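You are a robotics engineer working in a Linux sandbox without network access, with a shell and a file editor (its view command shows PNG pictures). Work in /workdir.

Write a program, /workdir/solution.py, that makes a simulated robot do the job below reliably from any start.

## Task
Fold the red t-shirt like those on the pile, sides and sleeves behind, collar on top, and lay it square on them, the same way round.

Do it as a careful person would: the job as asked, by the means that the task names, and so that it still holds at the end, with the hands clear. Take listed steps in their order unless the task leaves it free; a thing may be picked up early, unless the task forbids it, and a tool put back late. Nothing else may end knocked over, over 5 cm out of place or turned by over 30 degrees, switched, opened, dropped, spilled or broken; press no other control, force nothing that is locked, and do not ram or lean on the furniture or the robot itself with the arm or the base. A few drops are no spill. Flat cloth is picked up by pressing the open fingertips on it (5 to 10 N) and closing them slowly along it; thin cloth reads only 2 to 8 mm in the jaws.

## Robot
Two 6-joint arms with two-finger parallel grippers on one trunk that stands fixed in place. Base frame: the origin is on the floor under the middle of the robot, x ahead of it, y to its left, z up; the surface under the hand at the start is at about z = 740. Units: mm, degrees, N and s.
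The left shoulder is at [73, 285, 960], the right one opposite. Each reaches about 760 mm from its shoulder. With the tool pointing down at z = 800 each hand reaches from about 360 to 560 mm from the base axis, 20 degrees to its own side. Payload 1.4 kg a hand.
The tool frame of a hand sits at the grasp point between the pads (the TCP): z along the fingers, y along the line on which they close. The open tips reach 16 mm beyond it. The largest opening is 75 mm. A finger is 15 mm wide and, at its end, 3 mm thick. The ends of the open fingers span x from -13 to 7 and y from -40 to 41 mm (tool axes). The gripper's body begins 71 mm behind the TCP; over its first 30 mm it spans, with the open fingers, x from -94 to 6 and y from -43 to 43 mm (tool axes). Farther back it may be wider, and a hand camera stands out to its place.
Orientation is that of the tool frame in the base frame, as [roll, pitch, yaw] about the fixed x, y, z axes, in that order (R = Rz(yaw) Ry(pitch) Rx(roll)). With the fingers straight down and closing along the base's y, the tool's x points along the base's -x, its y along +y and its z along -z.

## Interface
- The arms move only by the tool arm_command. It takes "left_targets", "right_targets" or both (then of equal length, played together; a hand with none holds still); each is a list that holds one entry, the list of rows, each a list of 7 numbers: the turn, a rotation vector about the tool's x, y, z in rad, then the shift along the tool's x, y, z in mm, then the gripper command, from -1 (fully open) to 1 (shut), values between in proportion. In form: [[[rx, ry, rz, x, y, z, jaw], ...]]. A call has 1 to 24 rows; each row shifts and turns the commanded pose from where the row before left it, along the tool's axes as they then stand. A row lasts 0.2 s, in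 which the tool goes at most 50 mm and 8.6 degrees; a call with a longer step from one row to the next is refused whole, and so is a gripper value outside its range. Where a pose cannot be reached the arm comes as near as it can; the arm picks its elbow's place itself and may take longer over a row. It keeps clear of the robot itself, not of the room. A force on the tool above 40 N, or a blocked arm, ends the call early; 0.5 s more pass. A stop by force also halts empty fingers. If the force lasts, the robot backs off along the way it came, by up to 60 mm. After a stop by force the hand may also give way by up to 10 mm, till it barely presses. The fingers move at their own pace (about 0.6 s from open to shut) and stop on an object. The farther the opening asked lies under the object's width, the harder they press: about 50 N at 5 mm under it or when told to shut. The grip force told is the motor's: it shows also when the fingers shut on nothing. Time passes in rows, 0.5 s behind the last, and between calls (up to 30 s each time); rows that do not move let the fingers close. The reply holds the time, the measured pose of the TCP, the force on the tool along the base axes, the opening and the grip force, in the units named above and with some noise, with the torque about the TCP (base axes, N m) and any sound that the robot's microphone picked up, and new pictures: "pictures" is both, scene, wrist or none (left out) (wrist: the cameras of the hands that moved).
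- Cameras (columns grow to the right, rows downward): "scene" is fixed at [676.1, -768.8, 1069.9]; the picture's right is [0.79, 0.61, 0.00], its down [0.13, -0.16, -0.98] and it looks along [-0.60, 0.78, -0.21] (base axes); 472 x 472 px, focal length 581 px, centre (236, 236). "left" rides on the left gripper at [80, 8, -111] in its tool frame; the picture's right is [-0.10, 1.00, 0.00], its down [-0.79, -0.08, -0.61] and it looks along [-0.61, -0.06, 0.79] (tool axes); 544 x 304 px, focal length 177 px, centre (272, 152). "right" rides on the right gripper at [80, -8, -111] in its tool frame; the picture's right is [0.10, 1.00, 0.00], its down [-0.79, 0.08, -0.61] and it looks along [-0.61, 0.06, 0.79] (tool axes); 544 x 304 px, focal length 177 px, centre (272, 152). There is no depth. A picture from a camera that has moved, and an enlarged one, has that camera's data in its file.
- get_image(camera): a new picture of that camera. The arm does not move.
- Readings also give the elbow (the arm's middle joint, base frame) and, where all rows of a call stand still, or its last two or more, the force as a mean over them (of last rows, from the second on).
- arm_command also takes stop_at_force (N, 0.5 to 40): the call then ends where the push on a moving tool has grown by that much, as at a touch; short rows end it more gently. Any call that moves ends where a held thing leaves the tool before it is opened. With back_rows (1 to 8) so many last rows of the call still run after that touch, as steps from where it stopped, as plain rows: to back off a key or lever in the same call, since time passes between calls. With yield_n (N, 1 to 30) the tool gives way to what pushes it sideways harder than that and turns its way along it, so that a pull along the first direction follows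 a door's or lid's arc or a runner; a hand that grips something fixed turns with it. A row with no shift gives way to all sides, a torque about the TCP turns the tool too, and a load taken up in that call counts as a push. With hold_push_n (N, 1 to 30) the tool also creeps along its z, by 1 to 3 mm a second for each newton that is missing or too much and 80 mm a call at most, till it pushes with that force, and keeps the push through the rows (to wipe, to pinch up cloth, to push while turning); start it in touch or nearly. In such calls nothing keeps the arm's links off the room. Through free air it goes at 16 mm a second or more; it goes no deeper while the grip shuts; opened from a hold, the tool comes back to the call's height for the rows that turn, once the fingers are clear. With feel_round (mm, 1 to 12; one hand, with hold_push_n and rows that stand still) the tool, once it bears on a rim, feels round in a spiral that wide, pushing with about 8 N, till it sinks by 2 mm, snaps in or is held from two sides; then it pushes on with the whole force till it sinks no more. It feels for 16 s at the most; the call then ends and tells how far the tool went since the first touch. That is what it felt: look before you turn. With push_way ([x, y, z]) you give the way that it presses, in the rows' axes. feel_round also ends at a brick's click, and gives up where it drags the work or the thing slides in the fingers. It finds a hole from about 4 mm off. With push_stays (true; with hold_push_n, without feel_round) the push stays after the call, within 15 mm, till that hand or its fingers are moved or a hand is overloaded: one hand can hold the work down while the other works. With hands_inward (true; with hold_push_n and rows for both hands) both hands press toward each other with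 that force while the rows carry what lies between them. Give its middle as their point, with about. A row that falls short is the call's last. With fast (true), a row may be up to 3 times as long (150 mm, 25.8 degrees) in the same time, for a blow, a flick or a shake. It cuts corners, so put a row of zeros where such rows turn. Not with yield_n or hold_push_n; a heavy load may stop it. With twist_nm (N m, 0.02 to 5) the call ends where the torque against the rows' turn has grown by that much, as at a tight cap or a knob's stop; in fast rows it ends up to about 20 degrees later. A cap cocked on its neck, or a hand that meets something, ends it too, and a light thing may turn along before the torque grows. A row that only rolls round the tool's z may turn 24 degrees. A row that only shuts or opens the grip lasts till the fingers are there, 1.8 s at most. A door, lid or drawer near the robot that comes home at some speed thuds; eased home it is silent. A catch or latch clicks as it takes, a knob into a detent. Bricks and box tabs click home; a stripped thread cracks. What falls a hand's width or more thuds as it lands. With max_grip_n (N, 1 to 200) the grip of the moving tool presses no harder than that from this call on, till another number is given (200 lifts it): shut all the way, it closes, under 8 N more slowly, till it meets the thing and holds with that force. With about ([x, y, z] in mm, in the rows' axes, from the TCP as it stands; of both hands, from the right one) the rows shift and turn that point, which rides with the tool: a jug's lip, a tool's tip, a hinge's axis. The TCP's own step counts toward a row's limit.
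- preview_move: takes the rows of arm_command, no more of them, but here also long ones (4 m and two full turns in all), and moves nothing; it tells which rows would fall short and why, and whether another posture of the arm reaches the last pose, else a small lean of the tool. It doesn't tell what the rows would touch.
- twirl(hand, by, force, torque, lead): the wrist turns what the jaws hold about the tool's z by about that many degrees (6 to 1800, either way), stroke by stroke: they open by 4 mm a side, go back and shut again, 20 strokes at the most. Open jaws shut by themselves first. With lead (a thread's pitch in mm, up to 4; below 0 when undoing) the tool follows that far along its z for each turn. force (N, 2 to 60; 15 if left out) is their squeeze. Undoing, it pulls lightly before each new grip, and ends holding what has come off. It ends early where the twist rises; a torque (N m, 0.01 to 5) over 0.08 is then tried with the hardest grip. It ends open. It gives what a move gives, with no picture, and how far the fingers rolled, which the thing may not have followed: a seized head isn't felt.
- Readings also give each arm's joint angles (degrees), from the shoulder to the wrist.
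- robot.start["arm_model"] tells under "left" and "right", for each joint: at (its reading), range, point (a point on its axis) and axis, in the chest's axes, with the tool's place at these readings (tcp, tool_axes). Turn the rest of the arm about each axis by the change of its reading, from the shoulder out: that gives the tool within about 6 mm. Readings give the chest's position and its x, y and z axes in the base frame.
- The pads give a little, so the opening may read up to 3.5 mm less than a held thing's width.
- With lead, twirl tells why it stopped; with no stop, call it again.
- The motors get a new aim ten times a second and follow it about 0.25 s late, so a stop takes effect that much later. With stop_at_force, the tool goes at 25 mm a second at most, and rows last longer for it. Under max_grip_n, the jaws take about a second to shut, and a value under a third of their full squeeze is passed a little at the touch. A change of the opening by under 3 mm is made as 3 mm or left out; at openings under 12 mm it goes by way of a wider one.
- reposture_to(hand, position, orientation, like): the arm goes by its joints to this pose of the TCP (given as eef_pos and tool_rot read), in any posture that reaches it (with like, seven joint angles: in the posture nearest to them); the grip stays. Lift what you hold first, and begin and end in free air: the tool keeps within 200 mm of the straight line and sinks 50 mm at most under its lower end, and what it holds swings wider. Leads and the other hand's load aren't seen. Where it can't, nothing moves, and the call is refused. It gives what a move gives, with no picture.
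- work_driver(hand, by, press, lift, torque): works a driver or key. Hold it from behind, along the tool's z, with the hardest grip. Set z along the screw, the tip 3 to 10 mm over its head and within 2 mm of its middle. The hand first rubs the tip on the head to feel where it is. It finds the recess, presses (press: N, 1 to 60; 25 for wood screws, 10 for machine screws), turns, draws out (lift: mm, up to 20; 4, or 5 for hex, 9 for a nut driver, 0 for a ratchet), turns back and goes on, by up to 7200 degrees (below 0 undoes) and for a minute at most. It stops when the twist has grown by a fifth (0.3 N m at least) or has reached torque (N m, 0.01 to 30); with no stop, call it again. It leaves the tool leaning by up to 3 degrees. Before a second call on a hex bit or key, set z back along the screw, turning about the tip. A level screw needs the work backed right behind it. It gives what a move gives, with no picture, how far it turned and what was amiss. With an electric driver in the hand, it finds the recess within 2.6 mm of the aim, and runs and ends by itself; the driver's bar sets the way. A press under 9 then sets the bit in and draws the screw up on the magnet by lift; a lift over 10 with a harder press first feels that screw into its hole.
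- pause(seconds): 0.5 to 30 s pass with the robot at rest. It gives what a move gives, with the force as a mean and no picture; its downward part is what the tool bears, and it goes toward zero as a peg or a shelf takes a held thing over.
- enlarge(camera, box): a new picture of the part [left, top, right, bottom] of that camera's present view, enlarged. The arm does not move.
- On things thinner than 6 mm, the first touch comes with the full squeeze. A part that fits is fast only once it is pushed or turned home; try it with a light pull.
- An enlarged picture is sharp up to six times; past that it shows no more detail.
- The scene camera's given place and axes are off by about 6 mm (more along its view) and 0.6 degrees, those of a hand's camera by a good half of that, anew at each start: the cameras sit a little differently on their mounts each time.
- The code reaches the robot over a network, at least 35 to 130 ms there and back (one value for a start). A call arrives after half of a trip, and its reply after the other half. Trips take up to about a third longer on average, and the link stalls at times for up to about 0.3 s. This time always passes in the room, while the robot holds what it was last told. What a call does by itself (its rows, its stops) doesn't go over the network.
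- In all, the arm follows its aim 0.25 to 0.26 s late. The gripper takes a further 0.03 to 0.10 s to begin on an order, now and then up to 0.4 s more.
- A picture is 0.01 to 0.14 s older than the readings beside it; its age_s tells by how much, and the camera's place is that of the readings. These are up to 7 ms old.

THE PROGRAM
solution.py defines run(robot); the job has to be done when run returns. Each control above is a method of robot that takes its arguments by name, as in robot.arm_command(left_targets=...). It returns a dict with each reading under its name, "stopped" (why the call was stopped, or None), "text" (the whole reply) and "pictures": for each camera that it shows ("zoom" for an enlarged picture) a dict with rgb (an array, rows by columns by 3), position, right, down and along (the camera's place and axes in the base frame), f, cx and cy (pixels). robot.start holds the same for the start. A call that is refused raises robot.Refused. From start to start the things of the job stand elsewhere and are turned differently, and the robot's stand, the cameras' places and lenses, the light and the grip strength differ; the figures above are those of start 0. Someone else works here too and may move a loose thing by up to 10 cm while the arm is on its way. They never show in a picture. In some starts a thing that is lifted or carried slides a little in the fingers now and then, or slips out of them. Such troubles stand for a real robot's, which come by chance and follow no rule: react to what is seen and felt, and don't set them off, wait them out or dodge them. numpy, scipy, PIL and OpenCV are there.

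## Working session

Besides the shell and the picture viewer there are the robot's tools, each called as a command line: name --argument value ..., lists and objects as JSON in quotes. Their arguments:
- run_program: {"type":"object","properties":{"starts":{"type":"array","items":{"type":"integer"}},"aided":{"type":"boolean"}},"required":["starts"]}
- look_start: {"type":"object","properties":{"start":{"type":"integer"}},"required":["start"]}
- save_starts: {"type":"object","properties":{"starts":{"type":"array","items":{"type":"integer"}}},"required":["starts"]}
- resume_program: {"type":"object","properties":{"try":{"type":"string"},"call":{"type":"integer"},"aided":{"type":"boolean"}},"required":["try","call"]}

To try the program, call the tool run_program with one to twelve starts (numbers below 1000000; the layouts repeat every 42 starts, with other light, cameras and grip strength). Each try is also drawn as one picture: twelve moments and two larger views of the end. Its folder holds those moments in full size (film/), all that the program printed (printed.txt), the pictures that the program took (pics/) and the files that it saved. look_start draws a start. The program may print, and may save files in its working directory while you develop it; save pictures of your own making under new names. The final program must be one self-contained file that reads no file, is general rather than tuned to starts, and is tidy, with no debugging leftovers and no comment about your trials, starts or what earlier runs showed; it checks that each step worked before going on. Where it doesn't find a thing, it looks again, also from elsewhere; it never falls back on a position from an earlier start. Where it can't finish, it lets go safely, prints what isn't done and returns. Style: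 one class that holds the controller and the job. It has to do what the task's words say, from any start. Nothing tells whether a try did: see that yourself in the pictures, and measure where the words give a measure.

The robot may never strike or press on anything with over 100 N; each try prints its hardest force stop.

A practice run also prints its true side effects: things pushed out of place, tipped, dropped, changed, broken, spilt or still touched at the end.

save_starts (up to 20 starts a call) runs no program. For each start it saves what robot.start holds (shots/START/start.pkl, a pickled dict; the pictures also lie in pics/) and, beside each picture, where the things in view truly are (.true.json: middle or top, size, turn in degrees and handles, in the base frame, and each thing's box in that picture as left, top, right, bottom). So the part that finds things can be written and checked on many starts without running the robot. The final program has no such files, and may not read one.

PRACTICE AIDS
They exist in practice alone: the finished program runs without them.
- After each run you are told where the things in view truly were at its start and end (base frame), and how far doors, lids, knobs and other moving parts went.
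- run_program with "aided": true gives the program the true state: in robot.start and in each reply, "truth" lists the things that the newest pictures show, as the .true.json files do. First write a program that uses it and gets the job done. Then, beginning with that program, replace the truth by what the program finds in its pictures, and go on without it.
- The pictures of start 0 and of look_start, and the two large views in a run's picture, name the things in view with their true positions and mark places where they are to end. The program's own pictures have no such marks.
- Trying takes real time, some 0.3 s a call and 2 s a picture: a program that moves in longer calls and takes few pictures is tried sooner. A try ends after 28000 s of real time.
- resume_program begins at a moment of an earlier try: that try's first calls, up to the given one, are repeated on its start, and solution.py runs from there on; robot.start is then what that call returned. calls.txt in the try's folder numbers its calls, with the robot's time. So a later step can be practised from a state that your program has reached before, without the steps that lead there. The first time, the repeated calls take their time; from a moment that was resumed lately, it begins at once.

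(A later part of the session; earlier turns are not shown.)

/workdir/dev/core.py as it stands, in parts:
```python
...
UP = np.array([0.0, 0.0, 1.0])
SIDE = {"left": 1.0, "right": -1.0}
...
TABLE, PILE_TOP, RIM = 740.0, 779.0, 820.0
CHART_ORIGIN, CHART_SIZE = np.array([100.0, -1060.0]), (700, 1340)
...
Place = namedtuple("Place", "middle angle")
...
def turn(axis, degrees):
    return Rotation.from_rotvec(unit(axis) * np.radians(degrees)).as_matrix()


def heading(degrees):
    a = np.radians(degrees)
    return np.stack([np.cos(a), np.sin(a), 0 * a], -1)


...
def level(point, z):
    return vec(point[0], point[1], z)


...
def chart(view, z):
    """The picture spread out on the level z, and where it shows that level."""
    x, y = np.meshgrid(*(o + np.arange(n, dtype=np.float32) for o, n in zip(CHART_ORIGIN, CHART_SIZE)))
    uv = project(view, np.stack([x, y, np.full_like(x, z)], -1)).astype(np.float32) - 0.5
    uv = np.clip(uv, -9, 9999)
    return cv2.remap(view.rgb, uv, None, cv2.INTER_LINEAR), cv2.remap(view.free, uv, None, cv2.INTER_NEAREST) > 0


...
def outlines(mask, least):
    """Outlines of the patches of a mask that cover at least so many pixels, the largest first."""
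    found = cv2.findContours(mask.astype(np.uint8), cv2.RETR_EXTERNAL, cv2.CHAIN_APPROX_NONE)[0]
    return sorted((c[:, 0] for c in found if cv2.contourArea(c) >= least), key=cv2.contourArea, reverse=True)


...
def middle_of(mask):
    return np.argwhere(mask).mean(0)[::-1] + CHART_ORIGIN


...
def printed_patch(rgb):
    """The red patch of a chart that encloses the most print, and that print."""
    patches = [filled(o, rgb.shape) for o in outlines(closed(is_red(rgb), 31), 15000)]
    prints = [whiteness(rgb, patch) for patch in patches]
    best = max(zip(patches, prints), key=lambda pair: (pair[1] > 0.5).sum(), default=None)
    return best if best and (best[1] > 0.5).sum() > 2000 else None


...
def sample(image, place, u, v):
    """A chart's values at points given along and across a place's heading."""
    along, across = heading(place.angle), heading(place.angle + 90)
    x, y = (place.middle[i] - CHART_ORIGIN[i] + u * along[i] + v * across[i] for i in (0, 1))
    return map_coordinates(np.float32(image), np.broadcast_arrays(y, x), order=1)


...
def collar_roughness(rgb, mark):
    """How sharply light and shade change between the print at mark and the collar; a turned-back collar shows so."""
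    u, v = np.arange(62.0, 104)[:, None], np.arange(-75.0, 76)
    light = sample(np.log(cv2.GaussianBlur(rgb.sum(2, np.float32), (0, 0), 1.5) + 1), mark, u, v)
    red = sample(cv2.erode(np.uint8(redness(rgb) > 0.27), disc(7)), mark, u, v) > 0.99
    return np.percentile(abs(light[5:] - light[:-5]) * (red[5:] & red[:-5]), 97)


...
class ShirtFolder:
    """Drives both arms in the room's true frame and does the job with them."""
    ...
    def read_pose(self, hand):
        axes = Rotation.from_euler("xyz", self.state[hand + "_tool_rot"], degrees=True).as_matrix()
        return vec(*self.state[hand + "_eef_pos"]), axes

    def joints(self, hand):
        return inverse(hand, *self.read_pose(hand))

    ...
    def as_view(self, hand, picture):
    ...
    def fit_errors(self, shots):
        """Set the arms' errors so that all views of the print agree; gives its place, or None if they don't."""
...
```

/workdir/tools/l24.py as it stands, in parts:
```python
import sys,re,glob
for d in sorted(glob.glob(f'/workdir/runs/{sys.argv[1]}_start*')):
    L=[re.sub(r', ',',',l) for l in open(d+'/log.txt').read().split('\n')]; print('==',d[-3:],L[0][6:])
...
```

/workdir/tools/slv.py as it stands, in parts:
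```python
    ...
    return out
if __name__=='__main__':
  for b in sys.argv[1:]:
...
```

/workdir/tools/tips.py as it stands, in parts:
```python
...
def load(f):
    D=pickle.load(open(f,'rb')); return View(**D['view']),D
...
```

run_program --starts '[275,278,281,284,287,290,293,296,299,302,305,308]'

```text
start 275: the program ran to its end; ended at 361 s after 201 calls; force stops 0; side effects: none; picture: runs/030_start275/film.png
truly, at the start (base frame, mm): red t-shirt middle [466.0, -315.0, 776.0], its own corners (two of the hem, then the upper outer ends) [[434.0, -243.0, 745.0], [467.0, -307.0, 745.0], [392.0, -396.0, 745.0], [519.0, -237.0, 745.0]], the middle of its top edge [474.0, -402.0, 749.0], 20% lying open; folded red t-shirt middle [347.0, -7.0, 771.0], turned -92.0 degrees; folded red t-shirt middle [357.0, -6.0, 750.0], turned -95.0 degrees; shirt basket middle [456.0, -316.0, 780.0], turned -159.0 degrees
truly, at the end (base frame, mm): red t-shirt middle [339.0, -1.0, 796.0], its own corners (two of the hem, then the upper outer ends) [[418.0, 13.0, 786.0], [391.0, -19.0, 790.0], [374.0, -48.0, 796.0], [361.0, 59.0, 797.0]], the middle of its top edge [462.0, -7.0, 780.0], 28% lying open; shirt basket middle [457.0, -319.0, 780.0], turned -161.0 degrees; folded red t-shirt middle [347.0, -7.0, 771.0], turned -92.0 degrees; folded red t-shirt middle [357.0, -6.0, 750.0], turned -95.0 degrees
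truly, parts that move: room light switch turns from -12 (shut) to 12 (open) degrees: 12 at the start, 12 to 12 on the way, 12 at the end

start 278: the program ran to its end; ended at 367 s after 196 calls; force stops 0; side effects: none; picture: runs/030_start278/film.png
truly, at the start (base frame, mm): red t-shirt middle [434.0, -309.0, 776.0], its own corners (two of the hem, then the upper outer ends) [[451.0, -231.0, 745.0], [439.0, -303.0, 745.0], [326.0, -330.0, 745.0], [523.0, -276.0, 745.0]], the middle of its top edge [389.0, -384.0, 749.0], 21% lying open; folded red t-shirt middle [361.0, -14.0, 771.0], turned -87.0 degrees; folded red t-shirt middle [372.0, -8.0, 750.0], turned -89.0 degrees; shirt basket middle [426.0, -303.0, 780.0], turned 164.0 degrees
truly, at the end (base frame, mm): red t-shirt middle [354.0, -13.0, 797.0], its own corners (two of the hem, then the upper outer ends) [[431.0, 9.0, 792.0], [424.0, -28.0, 798.0], [384.0, -73.0, 794.0], [382.0, 54.0, 787.0]], the middle of its top edge [468.0, -9.0, 783.0], 27% lying open; shirt basket middle [422.0, -298.0, 780.0], turned 165.0 degrees; folded red t-shirt middle [361.0, -13.0, 771.0], turned -87.0 degrees; folded red t-shirt middle [372.0, -7.0, 750.0], turned -89.0 degrees
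truly, parts that move: room light switch turns from -12 (shut) to 12 (open) degrees: 12 at the start, 12 to 12 on the way, 12 at the end

start 281: the program ran to its end; ended at 350 s after 199 calls; force stops 0; side effects: none; picture: runs/030_start281/film.png
truly, at the start (base frame, mm): red t-shirt middle [398.0, -322.0, 776.0], its own corners (two of the hem, then the upper outer ends) [[391.0, -243.0, 745.0], [401.0, -315.0, 745.0], [301.0, -374.0, 745.0], [473.0, -265.0, 745.0]], the middle of its top edge [377.0, -407.0, 749.0], 21% lying open; shirt basket middle [388.0, -319.0, 780.0], turned -178.0 degrees; folded red t-shirt middle [372.0, -16.0, 771.0], turned -86.0 degrees; folded red t-shirt middle [385.0, -10.0, 750.0], turned -89.0 degrees
truly, at the end (base frame, mm): red t-shirt middle [363.0, -21.0, 794.0], its own corners (two of the hem, then the upper outer ends) [[430.0, -9.0, 792.0], [421.0, -44.0, 791.0], [410.0, -25.0, 787.0], [393.0, 61.0, 792.0]], the middle of its top edge [483.0, -4.0, 795.0], 29% lying open; shirt basket middle [385.0, -317.0, 780.0], turned -178.0 degrees; folded red t-shirt middle [372.0, -16.0, 771.0], turned -86.0 degrees; folded red t-shirt middle [385.0, -10.0, 750.0], turned -89.0 degrees
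truly, parts that move: white card box right side turns from 90 (shut) to 0 (open) degrees: -0 at the start, -0 to -0 on the way, -0 at the end; white card box right lid wing turns from 90 (shut) to 0 (open) degrees: 0 at the start, 0 to 0 on the way, 0 at the end; white card box right back ear turns from 90 (shut) to 0 (open) degrees: 0 at the start, 0 to 0 on the way, 0 at the end; white card box lid turns from 90 (shut) to 0 (open) degrees: 0 at the start, 0 to 0 on the way, 0 at the end; white card box back wall turns from 90 (shut) to 0 (open) degrees: -0 at the start, -0 to -0 on the way, -0 at the end; white card box lid flap turns from 90 (shut) to 0 (open) degrees: 0 at the start, 0 to 0 on the way, 0 at the end; room light switch turns from -12 (shut) to 12 (open) degrees: 12 at the start, 12 to 12 on the way, 12 at the end

start 284: the program ran to its end; ended at 361 s after 195 calls; force stops 0; side effects: none; picture: runs/030_start284/film.png
truly, at the start (base frame, mm): red t-shirt middle [451.0, -322.0, 776.0], its own corners (two of the hem, then the upper outer ends) [[435.0, -244.0, 745.0], [453.0, -314.0, 745.0], [360.0, -384.0, 745.0], [519.0, -257.0, 745.0]], the middle of its top edge [439.0, -408.0, 749.0], 21% lying open; folded red t-shirt middle [347.0, 2.0, 771.0], turned -85.0 degrees; folded red t-shirt middle [359.0, 10.0, 750.0], turned -87.0 degrees; shirt basket middle [441.0, -320.0, 780.0], turned -172.0 degrees
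truly, at the end (base frame, mm): red t-shirt middle [337.0, 2.0, 794.0], its own corners (two of the hem, then the upper outer ends) [[402.0, 22.0, 789.0], [394.0, -17.0, 791.0], [386.0, -6.0, 795.0], [363.0, 84.0, 786.0]], the middle of its top edge [465.0, 17.0, 778.0], 29% lying open; shirt basket middle [441.0, -320.0, 780.0], turned -173.0 degrees; folded red t-shirt middle [347.0, 2.0, 771.0], turned -85.0 degrees; folded red t-shirt middle [359.0, 10.0, 750.0], turned -87.0 degrees
truly, parts that move: white card box lid turns from 90 (shut) to 0 (open) degrees: 0 at the start, 0 to 0 on the way, 0 at the end; white card box back wall turns from 90 (shut) to 0 (open) degrees: -0 at the start, -0 to -0 on the way, -0 at the end; room light switch turns from -12 (shut) to 12 (open) degrees: 12 at the start, 12 to 12 on the way, 12 at the end

start 287: the program ran to its end; ended at 378 s after 194 calls; force stops 1, the hardest at 40 N; side effects: none; picture: runs/030_start287/film.png
truly, at the start (base frame, mm): red t-shirt middle [425.0, -319.0, 776.0], its own corners (two of the hem, then the upper outer ends) [[418.0, -240.0, 745.0], [429.0, -312.0, 745.0], [328.0, -371.0, 745.0], [501.0, -262.0, 745.0]], the middle of its top edge [404.0, -404.0, 749.0], 20% lying open; shirt basket middle [416.0, -316.0, 780.0], turned -178.0 degrees; folded red t-shirt middle [364.0, -43.0, 771.0], turned -83.0 degrees; folded red t-shirt middle [375.0, -33.0, 750.0], turned -85.0 degrees
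truly, at the end (base frame, mm): red t-shirt middle [361.0, -43.0, 796.0], its own corners (two of the hem, then the upper outer ends) [[415.0, -29.0, 788.0], [422.0, -49.0, 787.0], [407.0, -19.0, 803.0], [380.0, 47.0, 783.0]], the middle of its top edge [482.0, -29.0, 776.0], 29% lying open; shirt basket middle [414.0, -316.0, 780.0], turned -178.0 degrees; folded red t-shirt middle [364.0, -43.0, 771.0], turned -83.0 degrees; folded red t-shirt middle [375.0, -33.0, 750.0], turned -85.0 degrees
truly, parts that move: room light switch turns from -12 (shut) to 12 (open) degrees: 12 at the start, 12 to 12 on the way, 12 at the end

start 290: the program ran to its end; ended at 372 s after 198 calls; force stops 0; side effects: none; picture: runs/030_start290/film.png
truly, at the start (base frame, mm): red t-shirt middle [450.0, -309.0, 776.0], its own corners (two of the hem, then the upper outer ends) [[425.0, -234.0, 745.0], [452.0, -302.0, 745.0], [368.0, -383.0, 745.0], [510.0, -236.0, 745.0]], the middle of its top edge [450.0, -397.0, 749.0], 21% lying open; shirt basket middle [440.0, -309.0, 780.0], turned -165.0 degrees; folded red t-shirt middle [347.0, -21.0, 771.0], turned -84.0 degrees; folded red t-shirt middle [359.0, -12.0, 750.0], turned -86.0 degrees
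truly, at the end (base frame, mm): red t-shirt middle [343.0, -22.0, 795.0], its own corners (two of the hem, then the upper outer ends) [[416.0, -5.0, 791.0], [422.0, -51.0, 788.0], [376.0, -31.0, 792.0], [367.0, 50.0, 790.0]], the middle of its top edge [454.0, -8.0, 783.0], 28% lying open; shirt basket middle [443.0, -309.0, 780.0], turned -166.0 degrees; folded red t-shirt middle [347.0, -21.0, 771.0], turned -83.0 degrees; folded red t-shirt middle [359.0, -12.0, 750.0], turned -86.0 degrees
truly, parts that move: room light switch turns from -12 (shut) to 12 (open) degrees: 12 at the start, 12 to 12 on the way, 12 at the end

start 293: the program ran to its end; ended at 914 s after 569 calls; force stops 0; side effects: none; picture: runs/030_start293/film.png
truly, at the start (base frame, mm): red t-shirt middle [398.0, -325.0, 776.0], its own corners (two of the hem, then the upper outer ends) [[389.0, -246.0, 745.0], [401.0, -317.0, 745.0], [302.0, -379.0, 745.0], [471.0, -266.0, 745.0]], the middle of its top edge [379.0, -410.0, 749.0], 21% lying open; folded red t-shirt middle [350.0, 4.0, 771.0], turned -92.0 degrees; folded red t-shirt middle [360.0, 4.0, 750.0], turned -95.0 degrees; shirt basket middle [388.0, -322.0, 780.0], turned -177.0 degrees
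truly, at the end (base frame, mm): red t-shirt middle [353.0, 2.0, 794.0], its own corners (two of the hem, then the upper outer ends) [[421.0, 9.0, 788.0], [399.0, -22.0, 791.0], [411.0, 29.0, 803.0], [394.0, 70.0, 788.0]], the middle of its top edge [472.0, -4.0, 766.0], 29% lying open; shirt basket middle [389.0, -318.0, 780.0], turned -177.0 degrees; folded red t-shirt middle [350.0, 4.0, 771.0], turned -92.0 degrees; folded red t-shirt middle [360.0, 4.0, 750.0], turned -95.0 degrees
truly, parts that move: white card box right side turns from 90 (shut) to 0 (open) degrees: -0 at the start, -0 to -0 on the way, -0 at the end; white card box lid turns from 90 (shut) to 0 (open) degrees: 0 at the start, 0 to 0 on the way, 0 at the end; white card box back wall turns from 90 (shut) to 0 (open) degrees: -0 at the start, -0 to -0 on the way, -0 at the end; room light switch turns from -12 (shut) to 12 (open) degrees: 12 at the start, 12 to 12 on the way, 12 at the end
Beginning anew: the shirt does not lie as it should.
Beginning anew: the shirt does not lie as it should.
Beginning anew: the shirt does not lie as it should.
Beginning anew: the shirt does not lie as it should.
Beginning anew: the shirt lies face up.
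Beginning anew: the shirt does not lie as it should.
Beginning anew: the shirt does not lie as it should.
Beginning anew: the shirt does not lie as it should.

start 296: the program ran to its end; ended at 346 s after 197 calls; force stops 0; side effects: none; picture: runs/030_start296/film.png
truly, at the start (base frame, mm): red t-shirt middle [456.0, -306.0, 776.0], its own corners (two of the hem, then the upper outer ends) [[452.0, -226.0, 745.0], [459.0, -299.0, 745.0], [356.0, -353.0, 745.0], [533.0, -252.0, 745.0]], the middle of its top edge [431.0, -390.0, 749.0], 20% lying open; folded red t-shirt middle [368.0, 5.0, 771.0], turned -89.0 degrees; folded red t-shirt middle [378.0, 9.0, 750.0], turned -91.0 degrees; shirt basket middle [446.0, -302.0, 780.0], turned 179.0 degrees
truly, at the end (base frame, mm): red t-shirt middle [360.0, 12.0, 795.0], its own corners (two of the hem, then the upper outer ends) [[433.0, 33.0, 786.0], [422.0, -6.0, 790.0], [400.0, 32.0, 803.0], [387.0, 87.0, 794.0]], the middle of its top edge [483.0, 10.0, 781.0], 30% lying open; shirt basket middle [439.0, -302.0, 780.0], turned 179.0 degrees; folded red t-shirt middle [368.0, 5.0, 771.0], turned -89.0 degrees; folded red t-shirt middle [378.0, 9.0, 750.0], turned -91.0 degrees
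truly, parts that move: room light switch turns from -12 (shut) to 12 (open) degrees: 12 at the start, 12 to 12 on the way, 12 at the end

start 299: the program ran to its end; ended at 381 s after 212 calls; force stops 0; side effects: none; picture: runs/030_start299/film.png
truly, at the start (base frame, mm): red t-shirt middle [416.0, -349.0, 776.0], its own corners (two of the hem, then the upper outer ends) [[393.0, -273.0, 745.0], [418.0, -341.0, 745.0], [332.0, -419.0, 745.0], [478.0, -277.0, 745.0]], the middle of its top edge [413.0, -436.0, 749.0], 21% lying open; folded red t-shirt middle [357.0, -34.0, 771.0], turned -78.0 degrees; folded red t-shirt middle [367.0, -22.0, 750.0], turned -81.0 degrees; shirt basket middle [406.0, -348.0, 780.0], turned -166.0 degrees
truly, at the end (base frame, mm): red t-shirt middle [360.0, -48.0, 797.0], its own corners (two of the hem, then the upper outer ends) [[440.0, 17.0, 783.0], [441.0, -44.0, 789.0], [406.0, -52.0, 802.0], [357.0, 28.0, 784.0]], the middle of its top edge [448.0, -4.0, 791.0], 25% lying open; shirt basket middle [408.0, -347.0, 780.0], turned -167.0 degrees; folded red t-shirt middle [357.0, -34.0, 771.0], turned -78.0 degrees; folded red t-shirt middle [368.0, -22.0, 750.0], turned -81.0 degrees
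truly, parts that move: room light switch turns from -12 (shut) to 12 (open) degrees: 12 at the start, 12 to 12 on the way, 12 at the end

start 302: the program ran to its end; ended at 377 s after 205 calls; force stops 0; side effects: none; picture: runs/030_start302/film.png
truly, at the start (base frame, mm): red t-shirt middle [457.0, -334.0, 776.0], its own corners (two of the hem, then the upper outer ends) [[477.0, -257.0, 745.0], [463.0, -328.0, 745.0], [348.0, -350.0, 745.0], [547.0, -305.0, 745.0]], the middle of its top edge [409.0, -407.0, 749.0], 21% lying open; shirt basket middle [449.0, -328.0, 780.0], turned 162.0 degrees; folded red t-shirt middle [346.0, -44.0, 771.0], turned -93.0 degrees; folded red t-shirt middle [356.0, -44.0, 750.0], turned -95.0 degrees
truly, at the end (base frame, mm): red t-shirt middle [336.0, -34.0, 796.0], its own corners (two of the hem, then the upper outer ends) [[389.0, -42.0, 791.0], [391.0, -60.0, 789.0], [367.0, -57.0, 792.0], [365.0, 46.0, 779.0]], the middle of its top edge [462.0, -37.0, 783.0], 29% lying open; shirt basket middle [448.0, -329.0, 780.0], turned 162.0 degrees; folded red t-shirt middle [346.0, -44.0, 771.0], turned -93.0 degrees; folded red t-shirt middle [356.0, -44.0, 750.0], turned -95.0 degrees
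truly, parts that move: room light switch turns from -12 (shut) to 12 (open) degrees: 12 at the start, 12 to 12 on the way, 12 at the end

start 305: the program ran to its end; ended at 361 s after 196 calls; force stops 0; side effects: none; picture: runs/030_start305/film.png
truly, at the start (base frame, mm): red t-shirt middle [433.0, -331.0, 776.0], its own corners (two of the hem, then the upper outer ends) [[400.0, -259.0, 745.0], [434.0, -323.0, 745.0], [360.0, -413.0, 745.0], [484.0, -251.0, 745.0]], the middle of its top edge [443.0, -418.0, 749.0], 20% lying open; folded red t-shirt middle [359.0, -45.0, 771.0], turned -88.0 degrees; folded red t-shirt middle [369.0, -40.0, 750.0], turned -90.0 degrees; shirt basket middle [424.0, -331.0, 780.0], turned -158.0 degrees
truly, at the end (base frame, mm): red t-shirt middle [353.0, -38.0, 794.0], its own corners (two of the hem, then the upper outer ends) [[424.0, -8.0, 787.0], [406.0, -50.0, 791.0], [398.0, -26.0, 796.0], [388.0, 37.0, 789.0]], the middle of its top edge [476.0, -43.0, 779.0], 28% lying open; shirt basket middle [414.0, -328.0, 780.0], turned -158.0 degrees; folded red t-shirt middle [359.0, -45.0, 771.0], turned -88.0 degrees; folded red t-shirt middle [369.0, -40.0, 750.0], turned -90.0 degrees
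truly, parts that move: room light switch turns from -12 (shut) to 12 (open) degrees: 12 at the start, 12 to 12 on the way, 12 at the end

start 308: the program ran to its end; ended at 365 s after 200 calls; force stops 0; side effects: none; picture: runs/030_start308/film.png
truly, at the start (base frame, mm): red t-shirt middle [423.0, -359.0, 776.0], its own corners (two of the hem, then the upper outer ends) [[425.0, -280.0, 745.0], [427.0, -352.0, 745.0], [321.0, -401.0, 745.0], [504.0, -310.0, 745.0]], the middle of its top edge [393.0, -441.0, 749.0], 21% lying open; shirt basket middle [414.0, -355.0, 780.0], turned 176.0 degrees; folded red t-shirt middle [362.0, -44.0, 771.0], turned -96.0 degrees; folded red t-shirt middle [372.0, -46.0, 750.0], turned -99.0 degrees
truly, at the end (base frame, mm): red t-shirt middle [348.0, -40.0, 795.0], its own corners (two of the hem, then the upper outer ends) [[445.0, -17.0, 785.0], [412.0, -69.0, 786.0], [388.0, -60.0, 798.0], [383.0, 55.0, 772.0]], the middle of its top edge [459.0, -53.0, 783.0], 28% lying open; shirt basket middle [408.0, -352.0, 780.0], turned 176.0 degrees; folded red t-shirt middle [362.0, -43.0, 771.0], turned -96.0 degrees; folded red t-shirt middle [372.0, -46.0, 750.0], turned -99.0 degrees
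truly, parts that move: room light switch turns from -12 (shut) to 12 (open) degrees: 12 at the start, 12 to 12 on the way, 12 at the end
```

```bash
cd /workdir; ls runs/030_start299 runs/030_start299/pics | head -100 | tr '\n' ' '; for d in runs/030_*; do echo $d $(stat -c %y $d/film.png | cut -c12-19) $(ls $d/pics/*.png | wc -l) $(ls $d/pics/*left*.png $d/pics/*zoom*.png| sort | tail -3 | xargs -n1 basename); done; cat runs/030_start299/calls.txt | tail -50 | cut -c1-120; cat tools/mm.py
```

```text
runs/030_start299: calls.txt film film.png pics printed.txt solution.py  runs/030_start299/pics: 000_left.json 000_left.png 000_right.json 000_right.png 000_scene.json 000_scene.png 005_left.json 005_left.png 009_left.json 009_left.png 012_left.json 012_left.png 016_left.json 016_left.png 020_left.json 020_left.png 024_left.json 024_left.png 031_right.json 031_right.png 034_right.json 034_right.png 038_right.json 038_right.png 041_right.json 041_right.png 045_right.json 045_right.png 049_right.json 049_right.png 054_left.json 054_left.png 055_zoom.json 055_zoom.png 060_right.json 060_right.png 074_right.json 074_right.png 078_right.json 078_right.png 079_zoom.json 079_zoom.png 090_left.json 090_left.png 092_left.json 092_left.png 094_left.json 094_left.png 096_left.json 096_left.png 098_left.json 098_left.png 100_left.json 100_left.png 115_right.json 115_right.png 116_zoom.json 116_zoom.png 140_right.json 140_right.png 141_zoom.json 141_zoom.png 150_right.json 150_right.png 151_zoom.json 151_zoom.png 158_right.json 158_right.png 166_right.json 166_right.png 167_zoom.json 167_zoom.png 173_right.json 173_right.png 181_right.json 181_right.png 182_zoom.json 182_zoom.png 192_right.json 192_right.png 193_zoom.json 193_zoom.png 202_right.json 202_right.png 203_zoom.json 203_zoom.png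 208_left.json 208_left.png 209_zoom.json 209_zoom.png 230_left.json runs/030_start275 00:00:00 46 197_zoom.png 220_left.png 221_zoom.png
runs/030_start278 00:00:00 45 191_zoom.png 214_left.png 215_zoom.png
runs/030_start281 00:00:00 45 193_zoom.png 215_left.png 216_zoom.png
runs/030_start284 00:00:00 45 193_zoom.png 214_left.png 215_zoom.png
runs/030_start287 00:00:00 45 192_zoom.png 214_left.png 215_zoom.png
runs/030_start290 00:00:00 47 195_zoom.png 218_left.png 219_zoom.png
runs/030_start293 00:00:00 138 587_zoom.png 606_left.png 607_zoom.png
runs/030_start296 00:00:00 46 192_zoom.png 215_left.png 216_zoom.png
runs/030_start299 00:00:00 49 209_zoom.png 230_left.png 231_zoom.png
runs/030_start302 00:00:00 47 202_zoom.png 224_left.png 225_zoom.png
runs/030_start305 00:00:00 45 192_zoom.png 214_left.png 215_zoom.png
runs/030_start308 00:00:00 45 195_zoom.png 218_left.png 219_zoom.png
163 286.0 s arm_command
164 288.4 s arm_command
165 289.6 s arm_command
166 290.5 s arm_command
167 292.7 s arm_command
168 294.3 s pause
169 294.4 s get_image
170 294.5 s enlarge
171 296.8 s arm_command
172 299.5 s arm_command
173 301.1 s pause
174 301.2 s get_image
175 301.3 s enlarge
176 303.5 s arm_command
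177 306.1 s arm_command
178 307.1 s arm_command
179 312.5 s arm_command
180 316.5 s arm_command
181 317.5 s arm_command
182 318.3 s arm_command
183 321.6 s arm_command
184 325.1 s arm_command
185 326.4 s pause
186 329.7 s arm_command
187 332.3 s arm_command
188 333.8 s arm_command
189 334.8 s arm_command
190 337.5 s arm_command
191 339.9 s arm_command
192 342.8 s arm_command
193 344.4 s pause
194 344.5 s get_image
195 344.6 s enlarge
196 349.5 s arm_command
197 352.8 s arm_command
198 354.4 s pause
199 354.5 s get_image
200 359.3 s arm_command
201 360.3 s arm_command
202 361.1 s arm_command
203 361.9 s arm_command
204 362.9 s arm_command
205 364.3 s arm_command
206 367.8 s arm_command
207 369.2 s arm_command
208 370.6 s arm_command
209 375.0 s arm_command
210 376.6 s pause
211 376.8 s get_image
212 381.0 s arm_command
"""equal-height montage: mm.py cols height files"""
import sys,cv2,numpy as np
cols=int(sys.argv[1]); H=int(sys.argv[2]); ims=[]
for f in sys.argv[3:]:
    im=cv2.imread(f)
    if im is None: continue
    k=min(H/im.shape[0],1560/cols/im.shape[1]); im=cv2.resize(im,None,fx=k,fy=k,interpolation=cv2.INTER_AREA)
    cv2.putText(im,f.split('start')[-1][:-4],(3,13),0,0.45,(0,255,255),1); ims.append(im)
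rows=[]
for i in range(0,len(ims),cols):
    r=ims[i:i+cols]; h=max(x.shape[0] for x in r); rows.append(np.hstack([np.pad(x,((0,h-x.shape[0]),(0,2),(0,0))) for x in r]))
w=max(r.shape[1] for r in rows); cv2.imwrite('/workdir/view/m.jpg',np.vstack([np.pad(r,((0,2),(0,w-r.shape[1]),(0,0))) for r in rows]),[1,88])
```

```bash
cd /workdir; F=""; for d in runs/030_*; do F="$F $(ls $d/pics/*zoom*.png| sort | tail -1)"; done; python3 tools/mm.py 4 390 $F; ls runs/030_start299/film
```

```text
00_0s.png
01_26s.png
02_42s.png
03_73s.png
04_94s.png
05_120s.png
06_144s.png
07_182s.png
08_220s.png
09_271s.png
10_317s.png
11_381s.png
```

View /workdir/view/m.jpg

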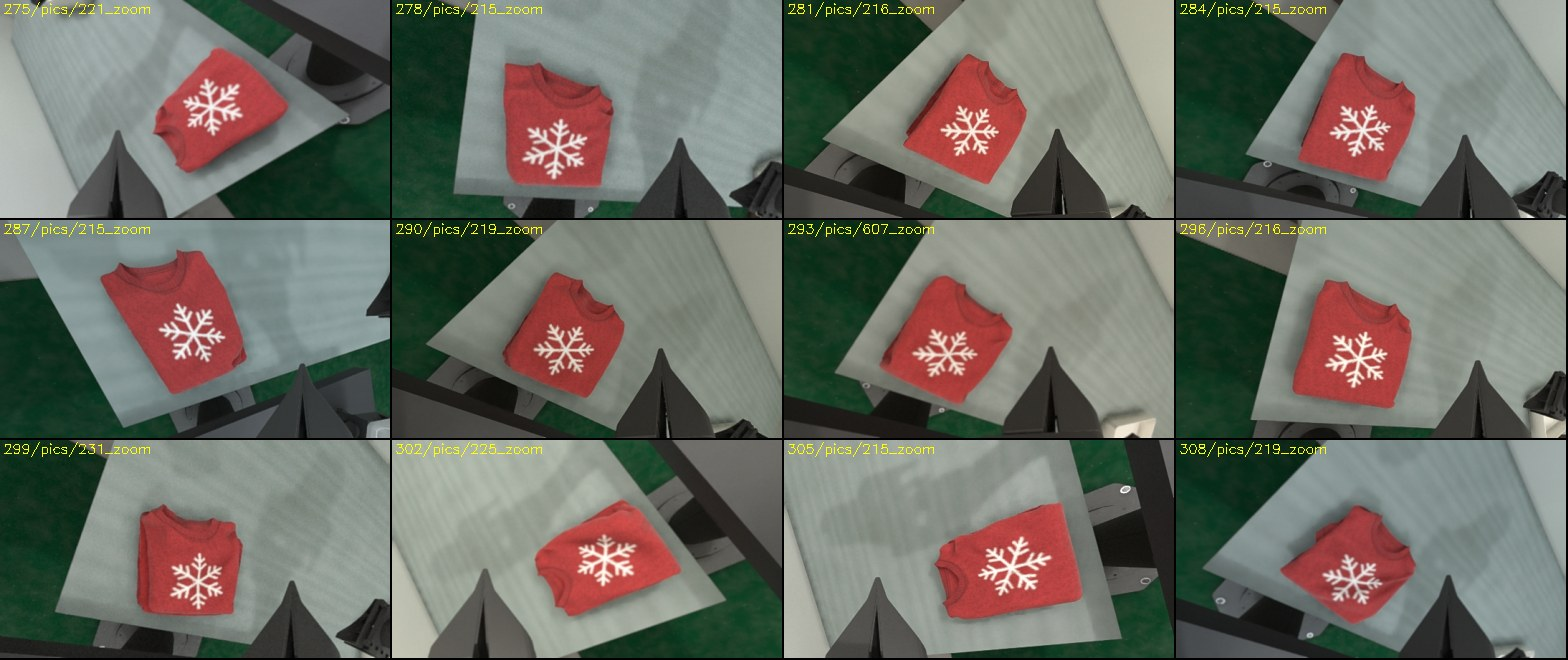

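```bash
cd /workdir; cat runs/030_start299/pics/230_left.json; echo; cat runs/030_start299/pics/231_zoom.json; echo; head -5 runs/030_start299/calls.txt; python3 -c "
import cv2; print(cv2.imread('runs/030_start299/film.png').shape, cv2.imread('runs/030_start299/pics/231_zoom.png').shape)"; cat tools/ends.py
```

```text
{"position": [332.4, -28.0, 1280.1], "right": [0.2375, -0.849, 0.472], "down": [-0.9691, -0.2406, 0.055], "along": [0.0668, -0.4705, -0.8799], "f": 177.0, "cx": 272.0, "cy": 152.0, "age_s": 0.107}
{"position": [332.4, -28.0, 1280.1], "right": [0.2375, -0.849, 0.472], "down": [-0.9691, -0.2406, 0.055], "along": [0.0668, -0.4705, -0.8799], "f": 267.7, "cx": 411.4, "cy": 229.9, "age_s": 0.117}
1 2.6 s arm_command
2 6.4 s arm_command
3 7.5 s pause
4 7.7 s get_image
5 10.7 s arm_command
(1000, 1280, 3) (304, 544, 3)
import sys,glob; sys.path[:0]=['/workdir/dev','/workdir/tools']
from ch import *
ims=[];names=[]
for f in sys.argv[3:]:
    d=load(f); P=Place(*d['pile']); rgb=chart(d['view'],PILE_TOP+25)[0]
    u,v=np.meshgrid(np.arange(165,-150,-1.),np.arange(150,-150,-1.),indexing='ij')
    im=np.dstack([sample(rgb[...,k],P,u,v) for k in(2,1,0)]); im=np.uint8(np.clip(im*1.25,0,255))
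    cv2.rectangle(im,(150-94,165-114),(150+94,165+114),(0,255,0),1)
    ims.append(np.ascontiguousarray(im)); names.append(name(f))
grid(ims,int(sys.argv[1]),float(sys.argv[2]),names)
```

View /workdir/runs/030_start299/film.png

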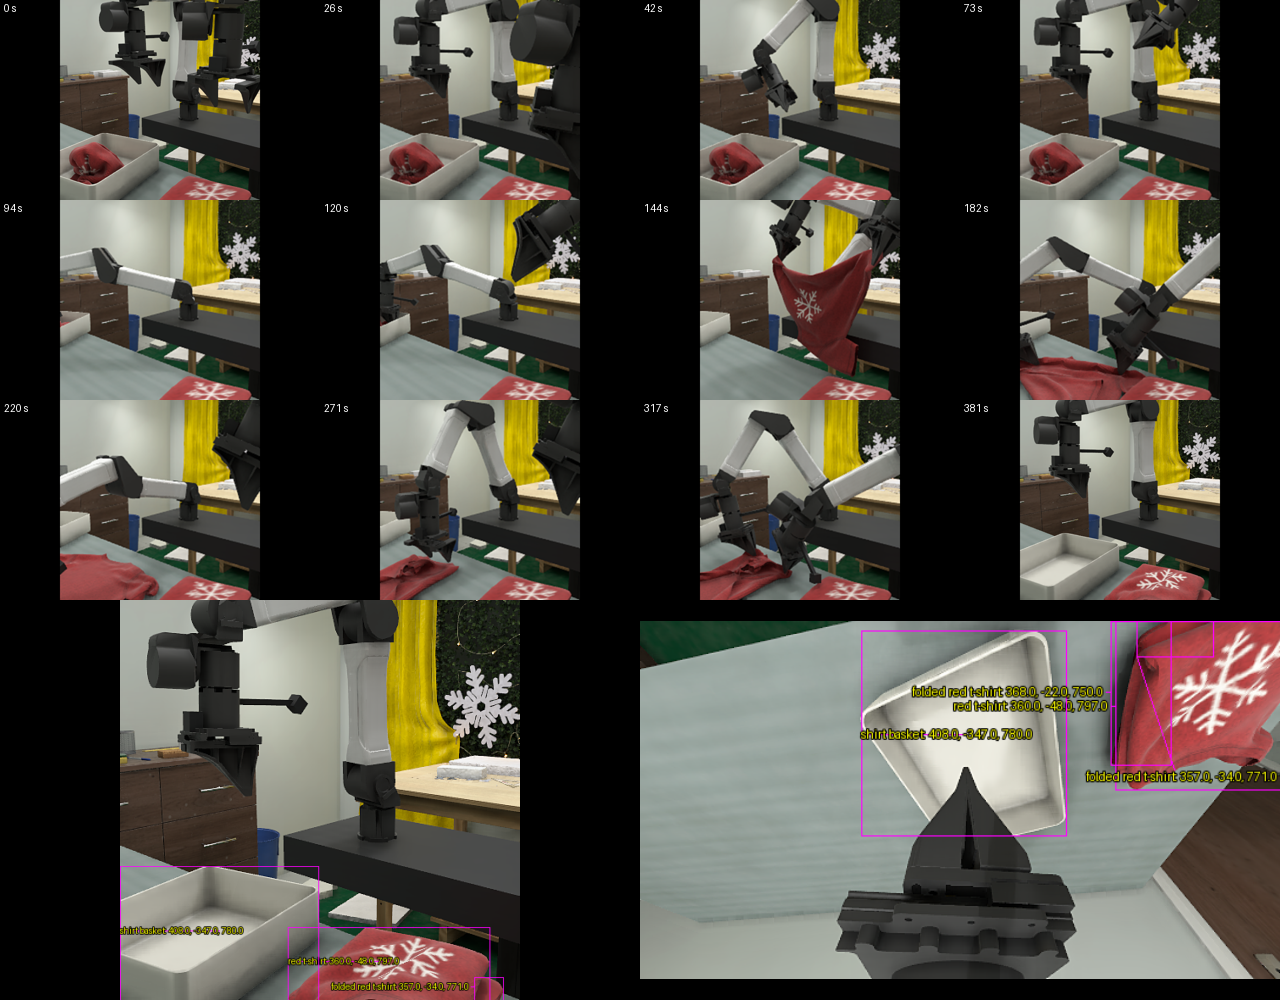

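save_starts --starts '[275,278,281,284,287,290,293,296,299,302,305,308]'

```text
shots/275: start.pkl, pics/000_scene.true.json, pics/000_right.true.json, pics/000_left.true.json
shots/278: start.pkl, pics/000_scene.true.json, pics/000_right.true.json, pics/000_left.true.json
shots/281: start.pkl, pics/000_scene.true.json, pics/000_right.true.json, pics/000_left.true.json
shots/284: start.pkl, pics/000_scene.true.json, pics/000_right.true.json, pics/000_left.true.json
shots/287: start.pkl, pics/000_scene.true.json, pics/000_right.true.json, pics/000_left.true.json
shots/290: start.pkl, pics/000_scene.true.json, pics/000_right.true.json, pics/000_left.true.json
shots/293: start.pkl, pics/000_scene.true.json, pics/000_right.true.json, pics/000_left.true.json
shots/296: start.pkl, pics/000_scene.true.json, pics/000_right.true.json, pics/000_left.true.json
shots/299: start.pkl, pics/000_scene.true.json, pics/000_right.true.json, pics/000_left.true.json
shots/302: start.pkl, pics/000_scene.true.json, pics/000_right.true.json, pics/000_left.true.json
shots/305: start.pkl, pics/000_scene.true.json, pics/000_right.true.json, pics/000_left.true.json
shots/308: start.pkl, pics/000_scene.true.json, pics/000_right.true.json, pics/000_left.true.json
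```

```bash
cd /workdir; cat > tools/meas.py <<'E'
"""top views of the ends of unaided tries: meas.py BATCH"""
import sys,glob,json,pickle,os; sys.path[:0]=['/workdir/dev']
from core import *
from multiprocessing import Pool
np.set_printoptions(precision=0,suppress=True)
class R: pass
def make(r):
    n=r.split('start')[-1]; rb=R(); rb.start=pickle.load(open(f'/workdir/shots/{n}/start.pkl','rb')); s=ShirtFolder(rb); s.jaw={h:0. for h in SIDE}
    def view(f,h):
        p={k:np.array(v) for k,v in json.load(open(f[:-3]+'json')).items()}; p['rgb']=cv2.imread(f)[...,::-1]
        cam=np.array([p[k] for k in('right','down','along')]); ax=Rotation.from_matrix(cam.T@s.mount[h][1])
        s.state[h+'_tool_rot']=ax.as_euler('xyz',degrees=True); s.state[h+'_eef_pos']=p['position']-ax.as_matrix()@s.mount[h][0]
        return s.as_view(h,p)
    fs=sorted(f for f in glob.glob(r+'/pics/*.png') if '000_' not in f); hand=lambda f:f.split('_')[-1][:-4]
    shots=[]
    for f in fs[:12]:
        v=view(f,hand(f)); found=printed_patch(chart(v,PILE_TOP)[0])
        if found: shots.append((hand(f),s.joints(hand(f)),v,found[1]))
    s.fit_errors(shots)
    zs=[(f,hand(fs[i-1])) for i,f in enumerate(fs) if hand(f)=='zoom']
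    return s,view,zs,fs
def one(r):
    s,view,zs,fs=make(r); lz=[f for f,h in zs if h=='left']
    found=printed_patch(chart(view(lz[0],'left'),PILE_TOP)[0]); m,size,a=cv2.minAreaRect(outlines(found[0],0)[0]); a=(a+45)%90-45
    P=Place(level(m+CHART_ORIGIN,PILE_TOP)+4*heading(a),a)
    rgb=chart(view(lz[-1],'left'),PILE_TOP+25)[0]; found=printed_patch(rgb); mark=Place(level(middle_of(found[1]>.5),PILE_TOP),a)
    pts=(np.r_[outlines(found[0],0)[0]+CHART_ORIGIN,[mark.middle[:2]]]-P.middle[:2])@turn(UP,a)[:2,:2]
    u,v=np.meshgrid(np.arange(165,-150,-1.),np.arange(150,-150,-1.),indexing='ij')
    im=np.dstack([sample(rgb[...,k],P,u,v) for k in(2,1,0)]); im=np.ascontiguousarray(np.uint8(np.clip(im*1.25,0,255)))
    cv2.rectangle(im,(150-94,165-114),(150+94,165+114),(0,255,0),1); cv2.rectangle(im,(150-119,165-139),(150+119,165+139),(255,128,0),1)
    im=cv2.resize(im,None,fx=1.3,fy=1.3,interpolation=cv2.INTER_CUBIC); cv2.putText(im,r[-3:],(3,15),0,.55,(0,0,0),2)
    return im,f'{r[-3:]} pile {P.middle[:2]} {a:.0f} {np.array(sorted(size))} outline {pts[:-1].min(0)} {pts[:-1].max(0)} mark {pts[-1]} rough {collar_roughness(rgb,mark):.2f}'
if __name__=='__main__':
    out=Pool(6).map(one,sorted(glob.glob(f'/workdir/runs/{sys.argv[1]}_start*')))
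    for _,t in out: print(t)
    ims=[i for i,_ in out]; ims+=[0*ims[0]]*(-len(ims)%4)
    cv2.imwrite('/workdir/view/m.jpg',np.vstack([np.hstack(ims[i:i+4]) for i in range(0,len(ims),4)]),[1,90])
E
sleep 20; ls shots | tail -15 | tr '\n' ' '
```

```text
35 36 37 38 39 4 40 41 42 43 5 6 7 8 9 
```

```bash
cd /workdir; time OMP_NUM_THREADS=1 python3 -W ignore tools/meas.py 030
```

```text
275 pile [346.  -7.] -2 [183. 220.] outline [-120.  -85.] [117. 103.] mark [-25.   6.] rough 0.11
278 pile [358. -11.] 3 [183. 218.] outline [-112.  -92.] [121.  92.] mark [-34.   5.] rough 0.11
281 pile [372. -14.] 4 [187. 219.] outline [-117. -105.] [123.  92.] mark [-25.  -3.] rough 0.11
284 pile [348.   5.] 5 [182. 219.] outline [-121.  -93.] [125.  92.] mark [-22.   5.] rough 0.09
287 pile [368. -44.] 7 [183. 223.] outline [-118. -100.] [123.  87.] mark [-20.  -5.] rough 0.11
290 pile [354. -22.] 7 [182. 227.] outline [-117.  -98.] [115.  96.] mark [-34.   2.] rough 0.11
293 pile [351.   5.] -2 [181. 221.] outline [-108.  -96.] [129.  94.] mark [-14.   1.] rough 0.09
296 pile [370.   8.] 0 [185. 220.] outline [-123.  -94.] [118.  96.] mark [-27.   4.] rough 0.10
299 pile [359. -30.] 12 [181. 220.] outline [-108. -104.] [112.  89.] mark [-32. -15.] rough 0.09
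302 pile [343. -39.] -3 [183. 218.] outline [-118.  -91.] [122.  98.] mark [-21.  12.] rough 0.09
305 pile [360. -46.] 1 [184. 224.] outline [-122.  -94.] [121.  95.] mark [-28.   5.] rough 0.13
308 pile [359. -42.] -6 [181. 219.] outline [-122.  -97.] [106. 106.] mark [-41.  -4.] rough 0.09
real	0m14.932s
user	0m26.095s
sys	0m2.382s
```

View /workdir/view/m.jpg

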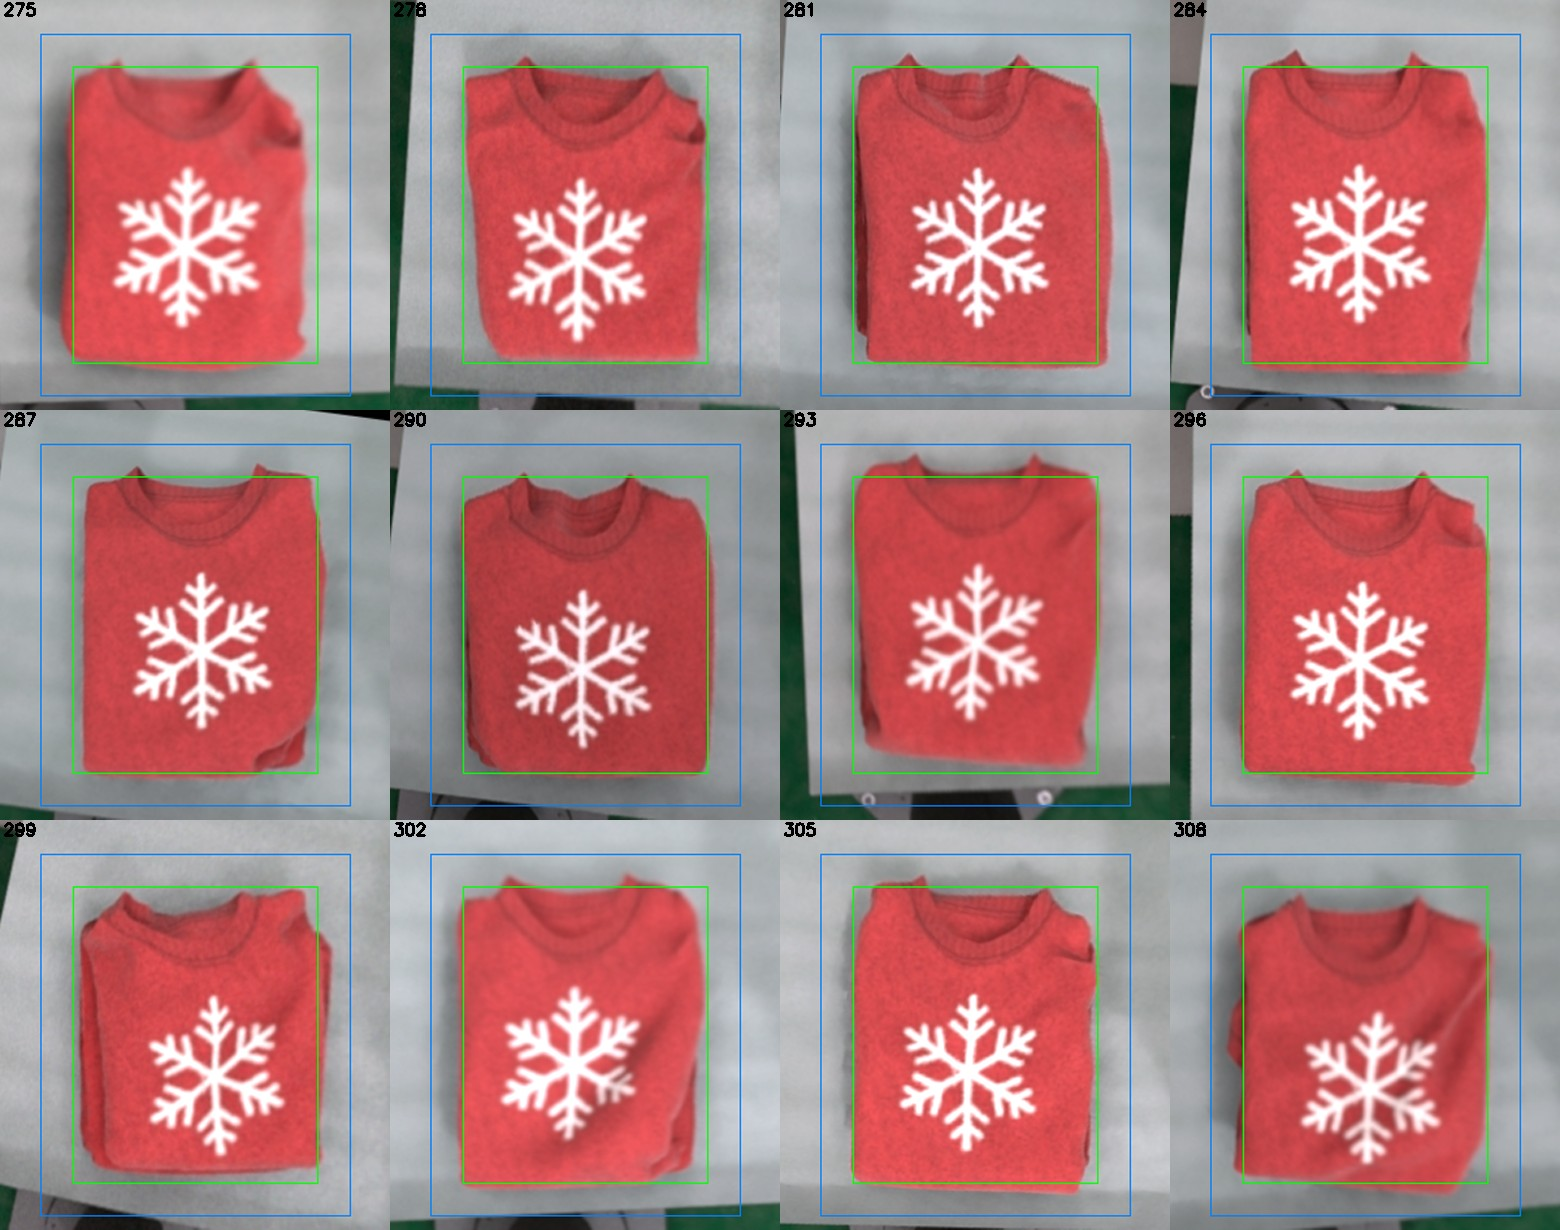

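```bash
cd /workdir; ls runs/030_start293/pics/*.png | xargs -n1 basename | sed -n 16,140p | tr '\n' ' '; P=runs/030_start293/pics; Z=$(ls $P/*zoom.png | sed -n 2,22p); python3 tools/mm.py 5 250 $(ls $P/*left.png | sed -n 9,12p) $Z
```

```text
054_left.png 055_zoom.png 060_right.png 074_right.png 077_right.png 078_zoom.png 090_left.png 092_left.png 094_left.png 096_left.png 098_left.png 115_right.png 116_zoom.png 127_right.png 128_zoom.png 140_left.png 142_left.png 144_left.png 147_left.png 149_left.png 151_left.png 153_left.png 155_left.png 157_left.png 172_right.png 173_zoom.png 185_right.png 186_zoom.png 195_left.png 197_left.png 199_left.png 201_left.png 203_left.png 205_left.png 219_right.png 220_zoom.png 231_right.png 232_zoom.png 241_left.png 243_left.png 245_left.png 247_left.png 249_left.png 251_left.png 253_left.png 255_left.png 257_left.png 272_right.png 273_zoom.png 284_right.png 285_zoom.png 295_left.png 298_left.png 300_left.png 302_left.png 304_left.png 306_left.png 308_left.png 321_right.png 322_zoom.png 333_right.png 334_zoom.png 342_left.png 344_left.png 346_left.png 348_left.png 351_left.png 363_right.png 364_zoom.png 375_right.png 376_zoom.png 387_left.png 389_left.png 391_left.png 393_left.png 395_left.png 397_left.png 399_left.png 401_left.png 403_left.png 416_right.png 417_zoom.png 427_right.png 429_zoom.png 437_left.png 439_left.png 441_left.png 443_left.png 445_left.png 447_left.png 460_right.png 461_zoom.png 472_right.png 473_zoom.png 481_left.png 483_left.png 485_left.png 487_left.png 489_left.png 491_left.png 493_left.png 497_left.png 499_left.png 511_right.png 512_zoom.png 532_right.png 533_zoom.png 542_right.png 543_zoom.png 549_right.png 556_right.png 557_zoom.png 563_right.png 571_right.png 572_zoom.png 581_right.png 582_zoom.png 586_left.png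 587_zoom.png 606_left.png 607_zoom.png 611_right.png 622_right.png 
```

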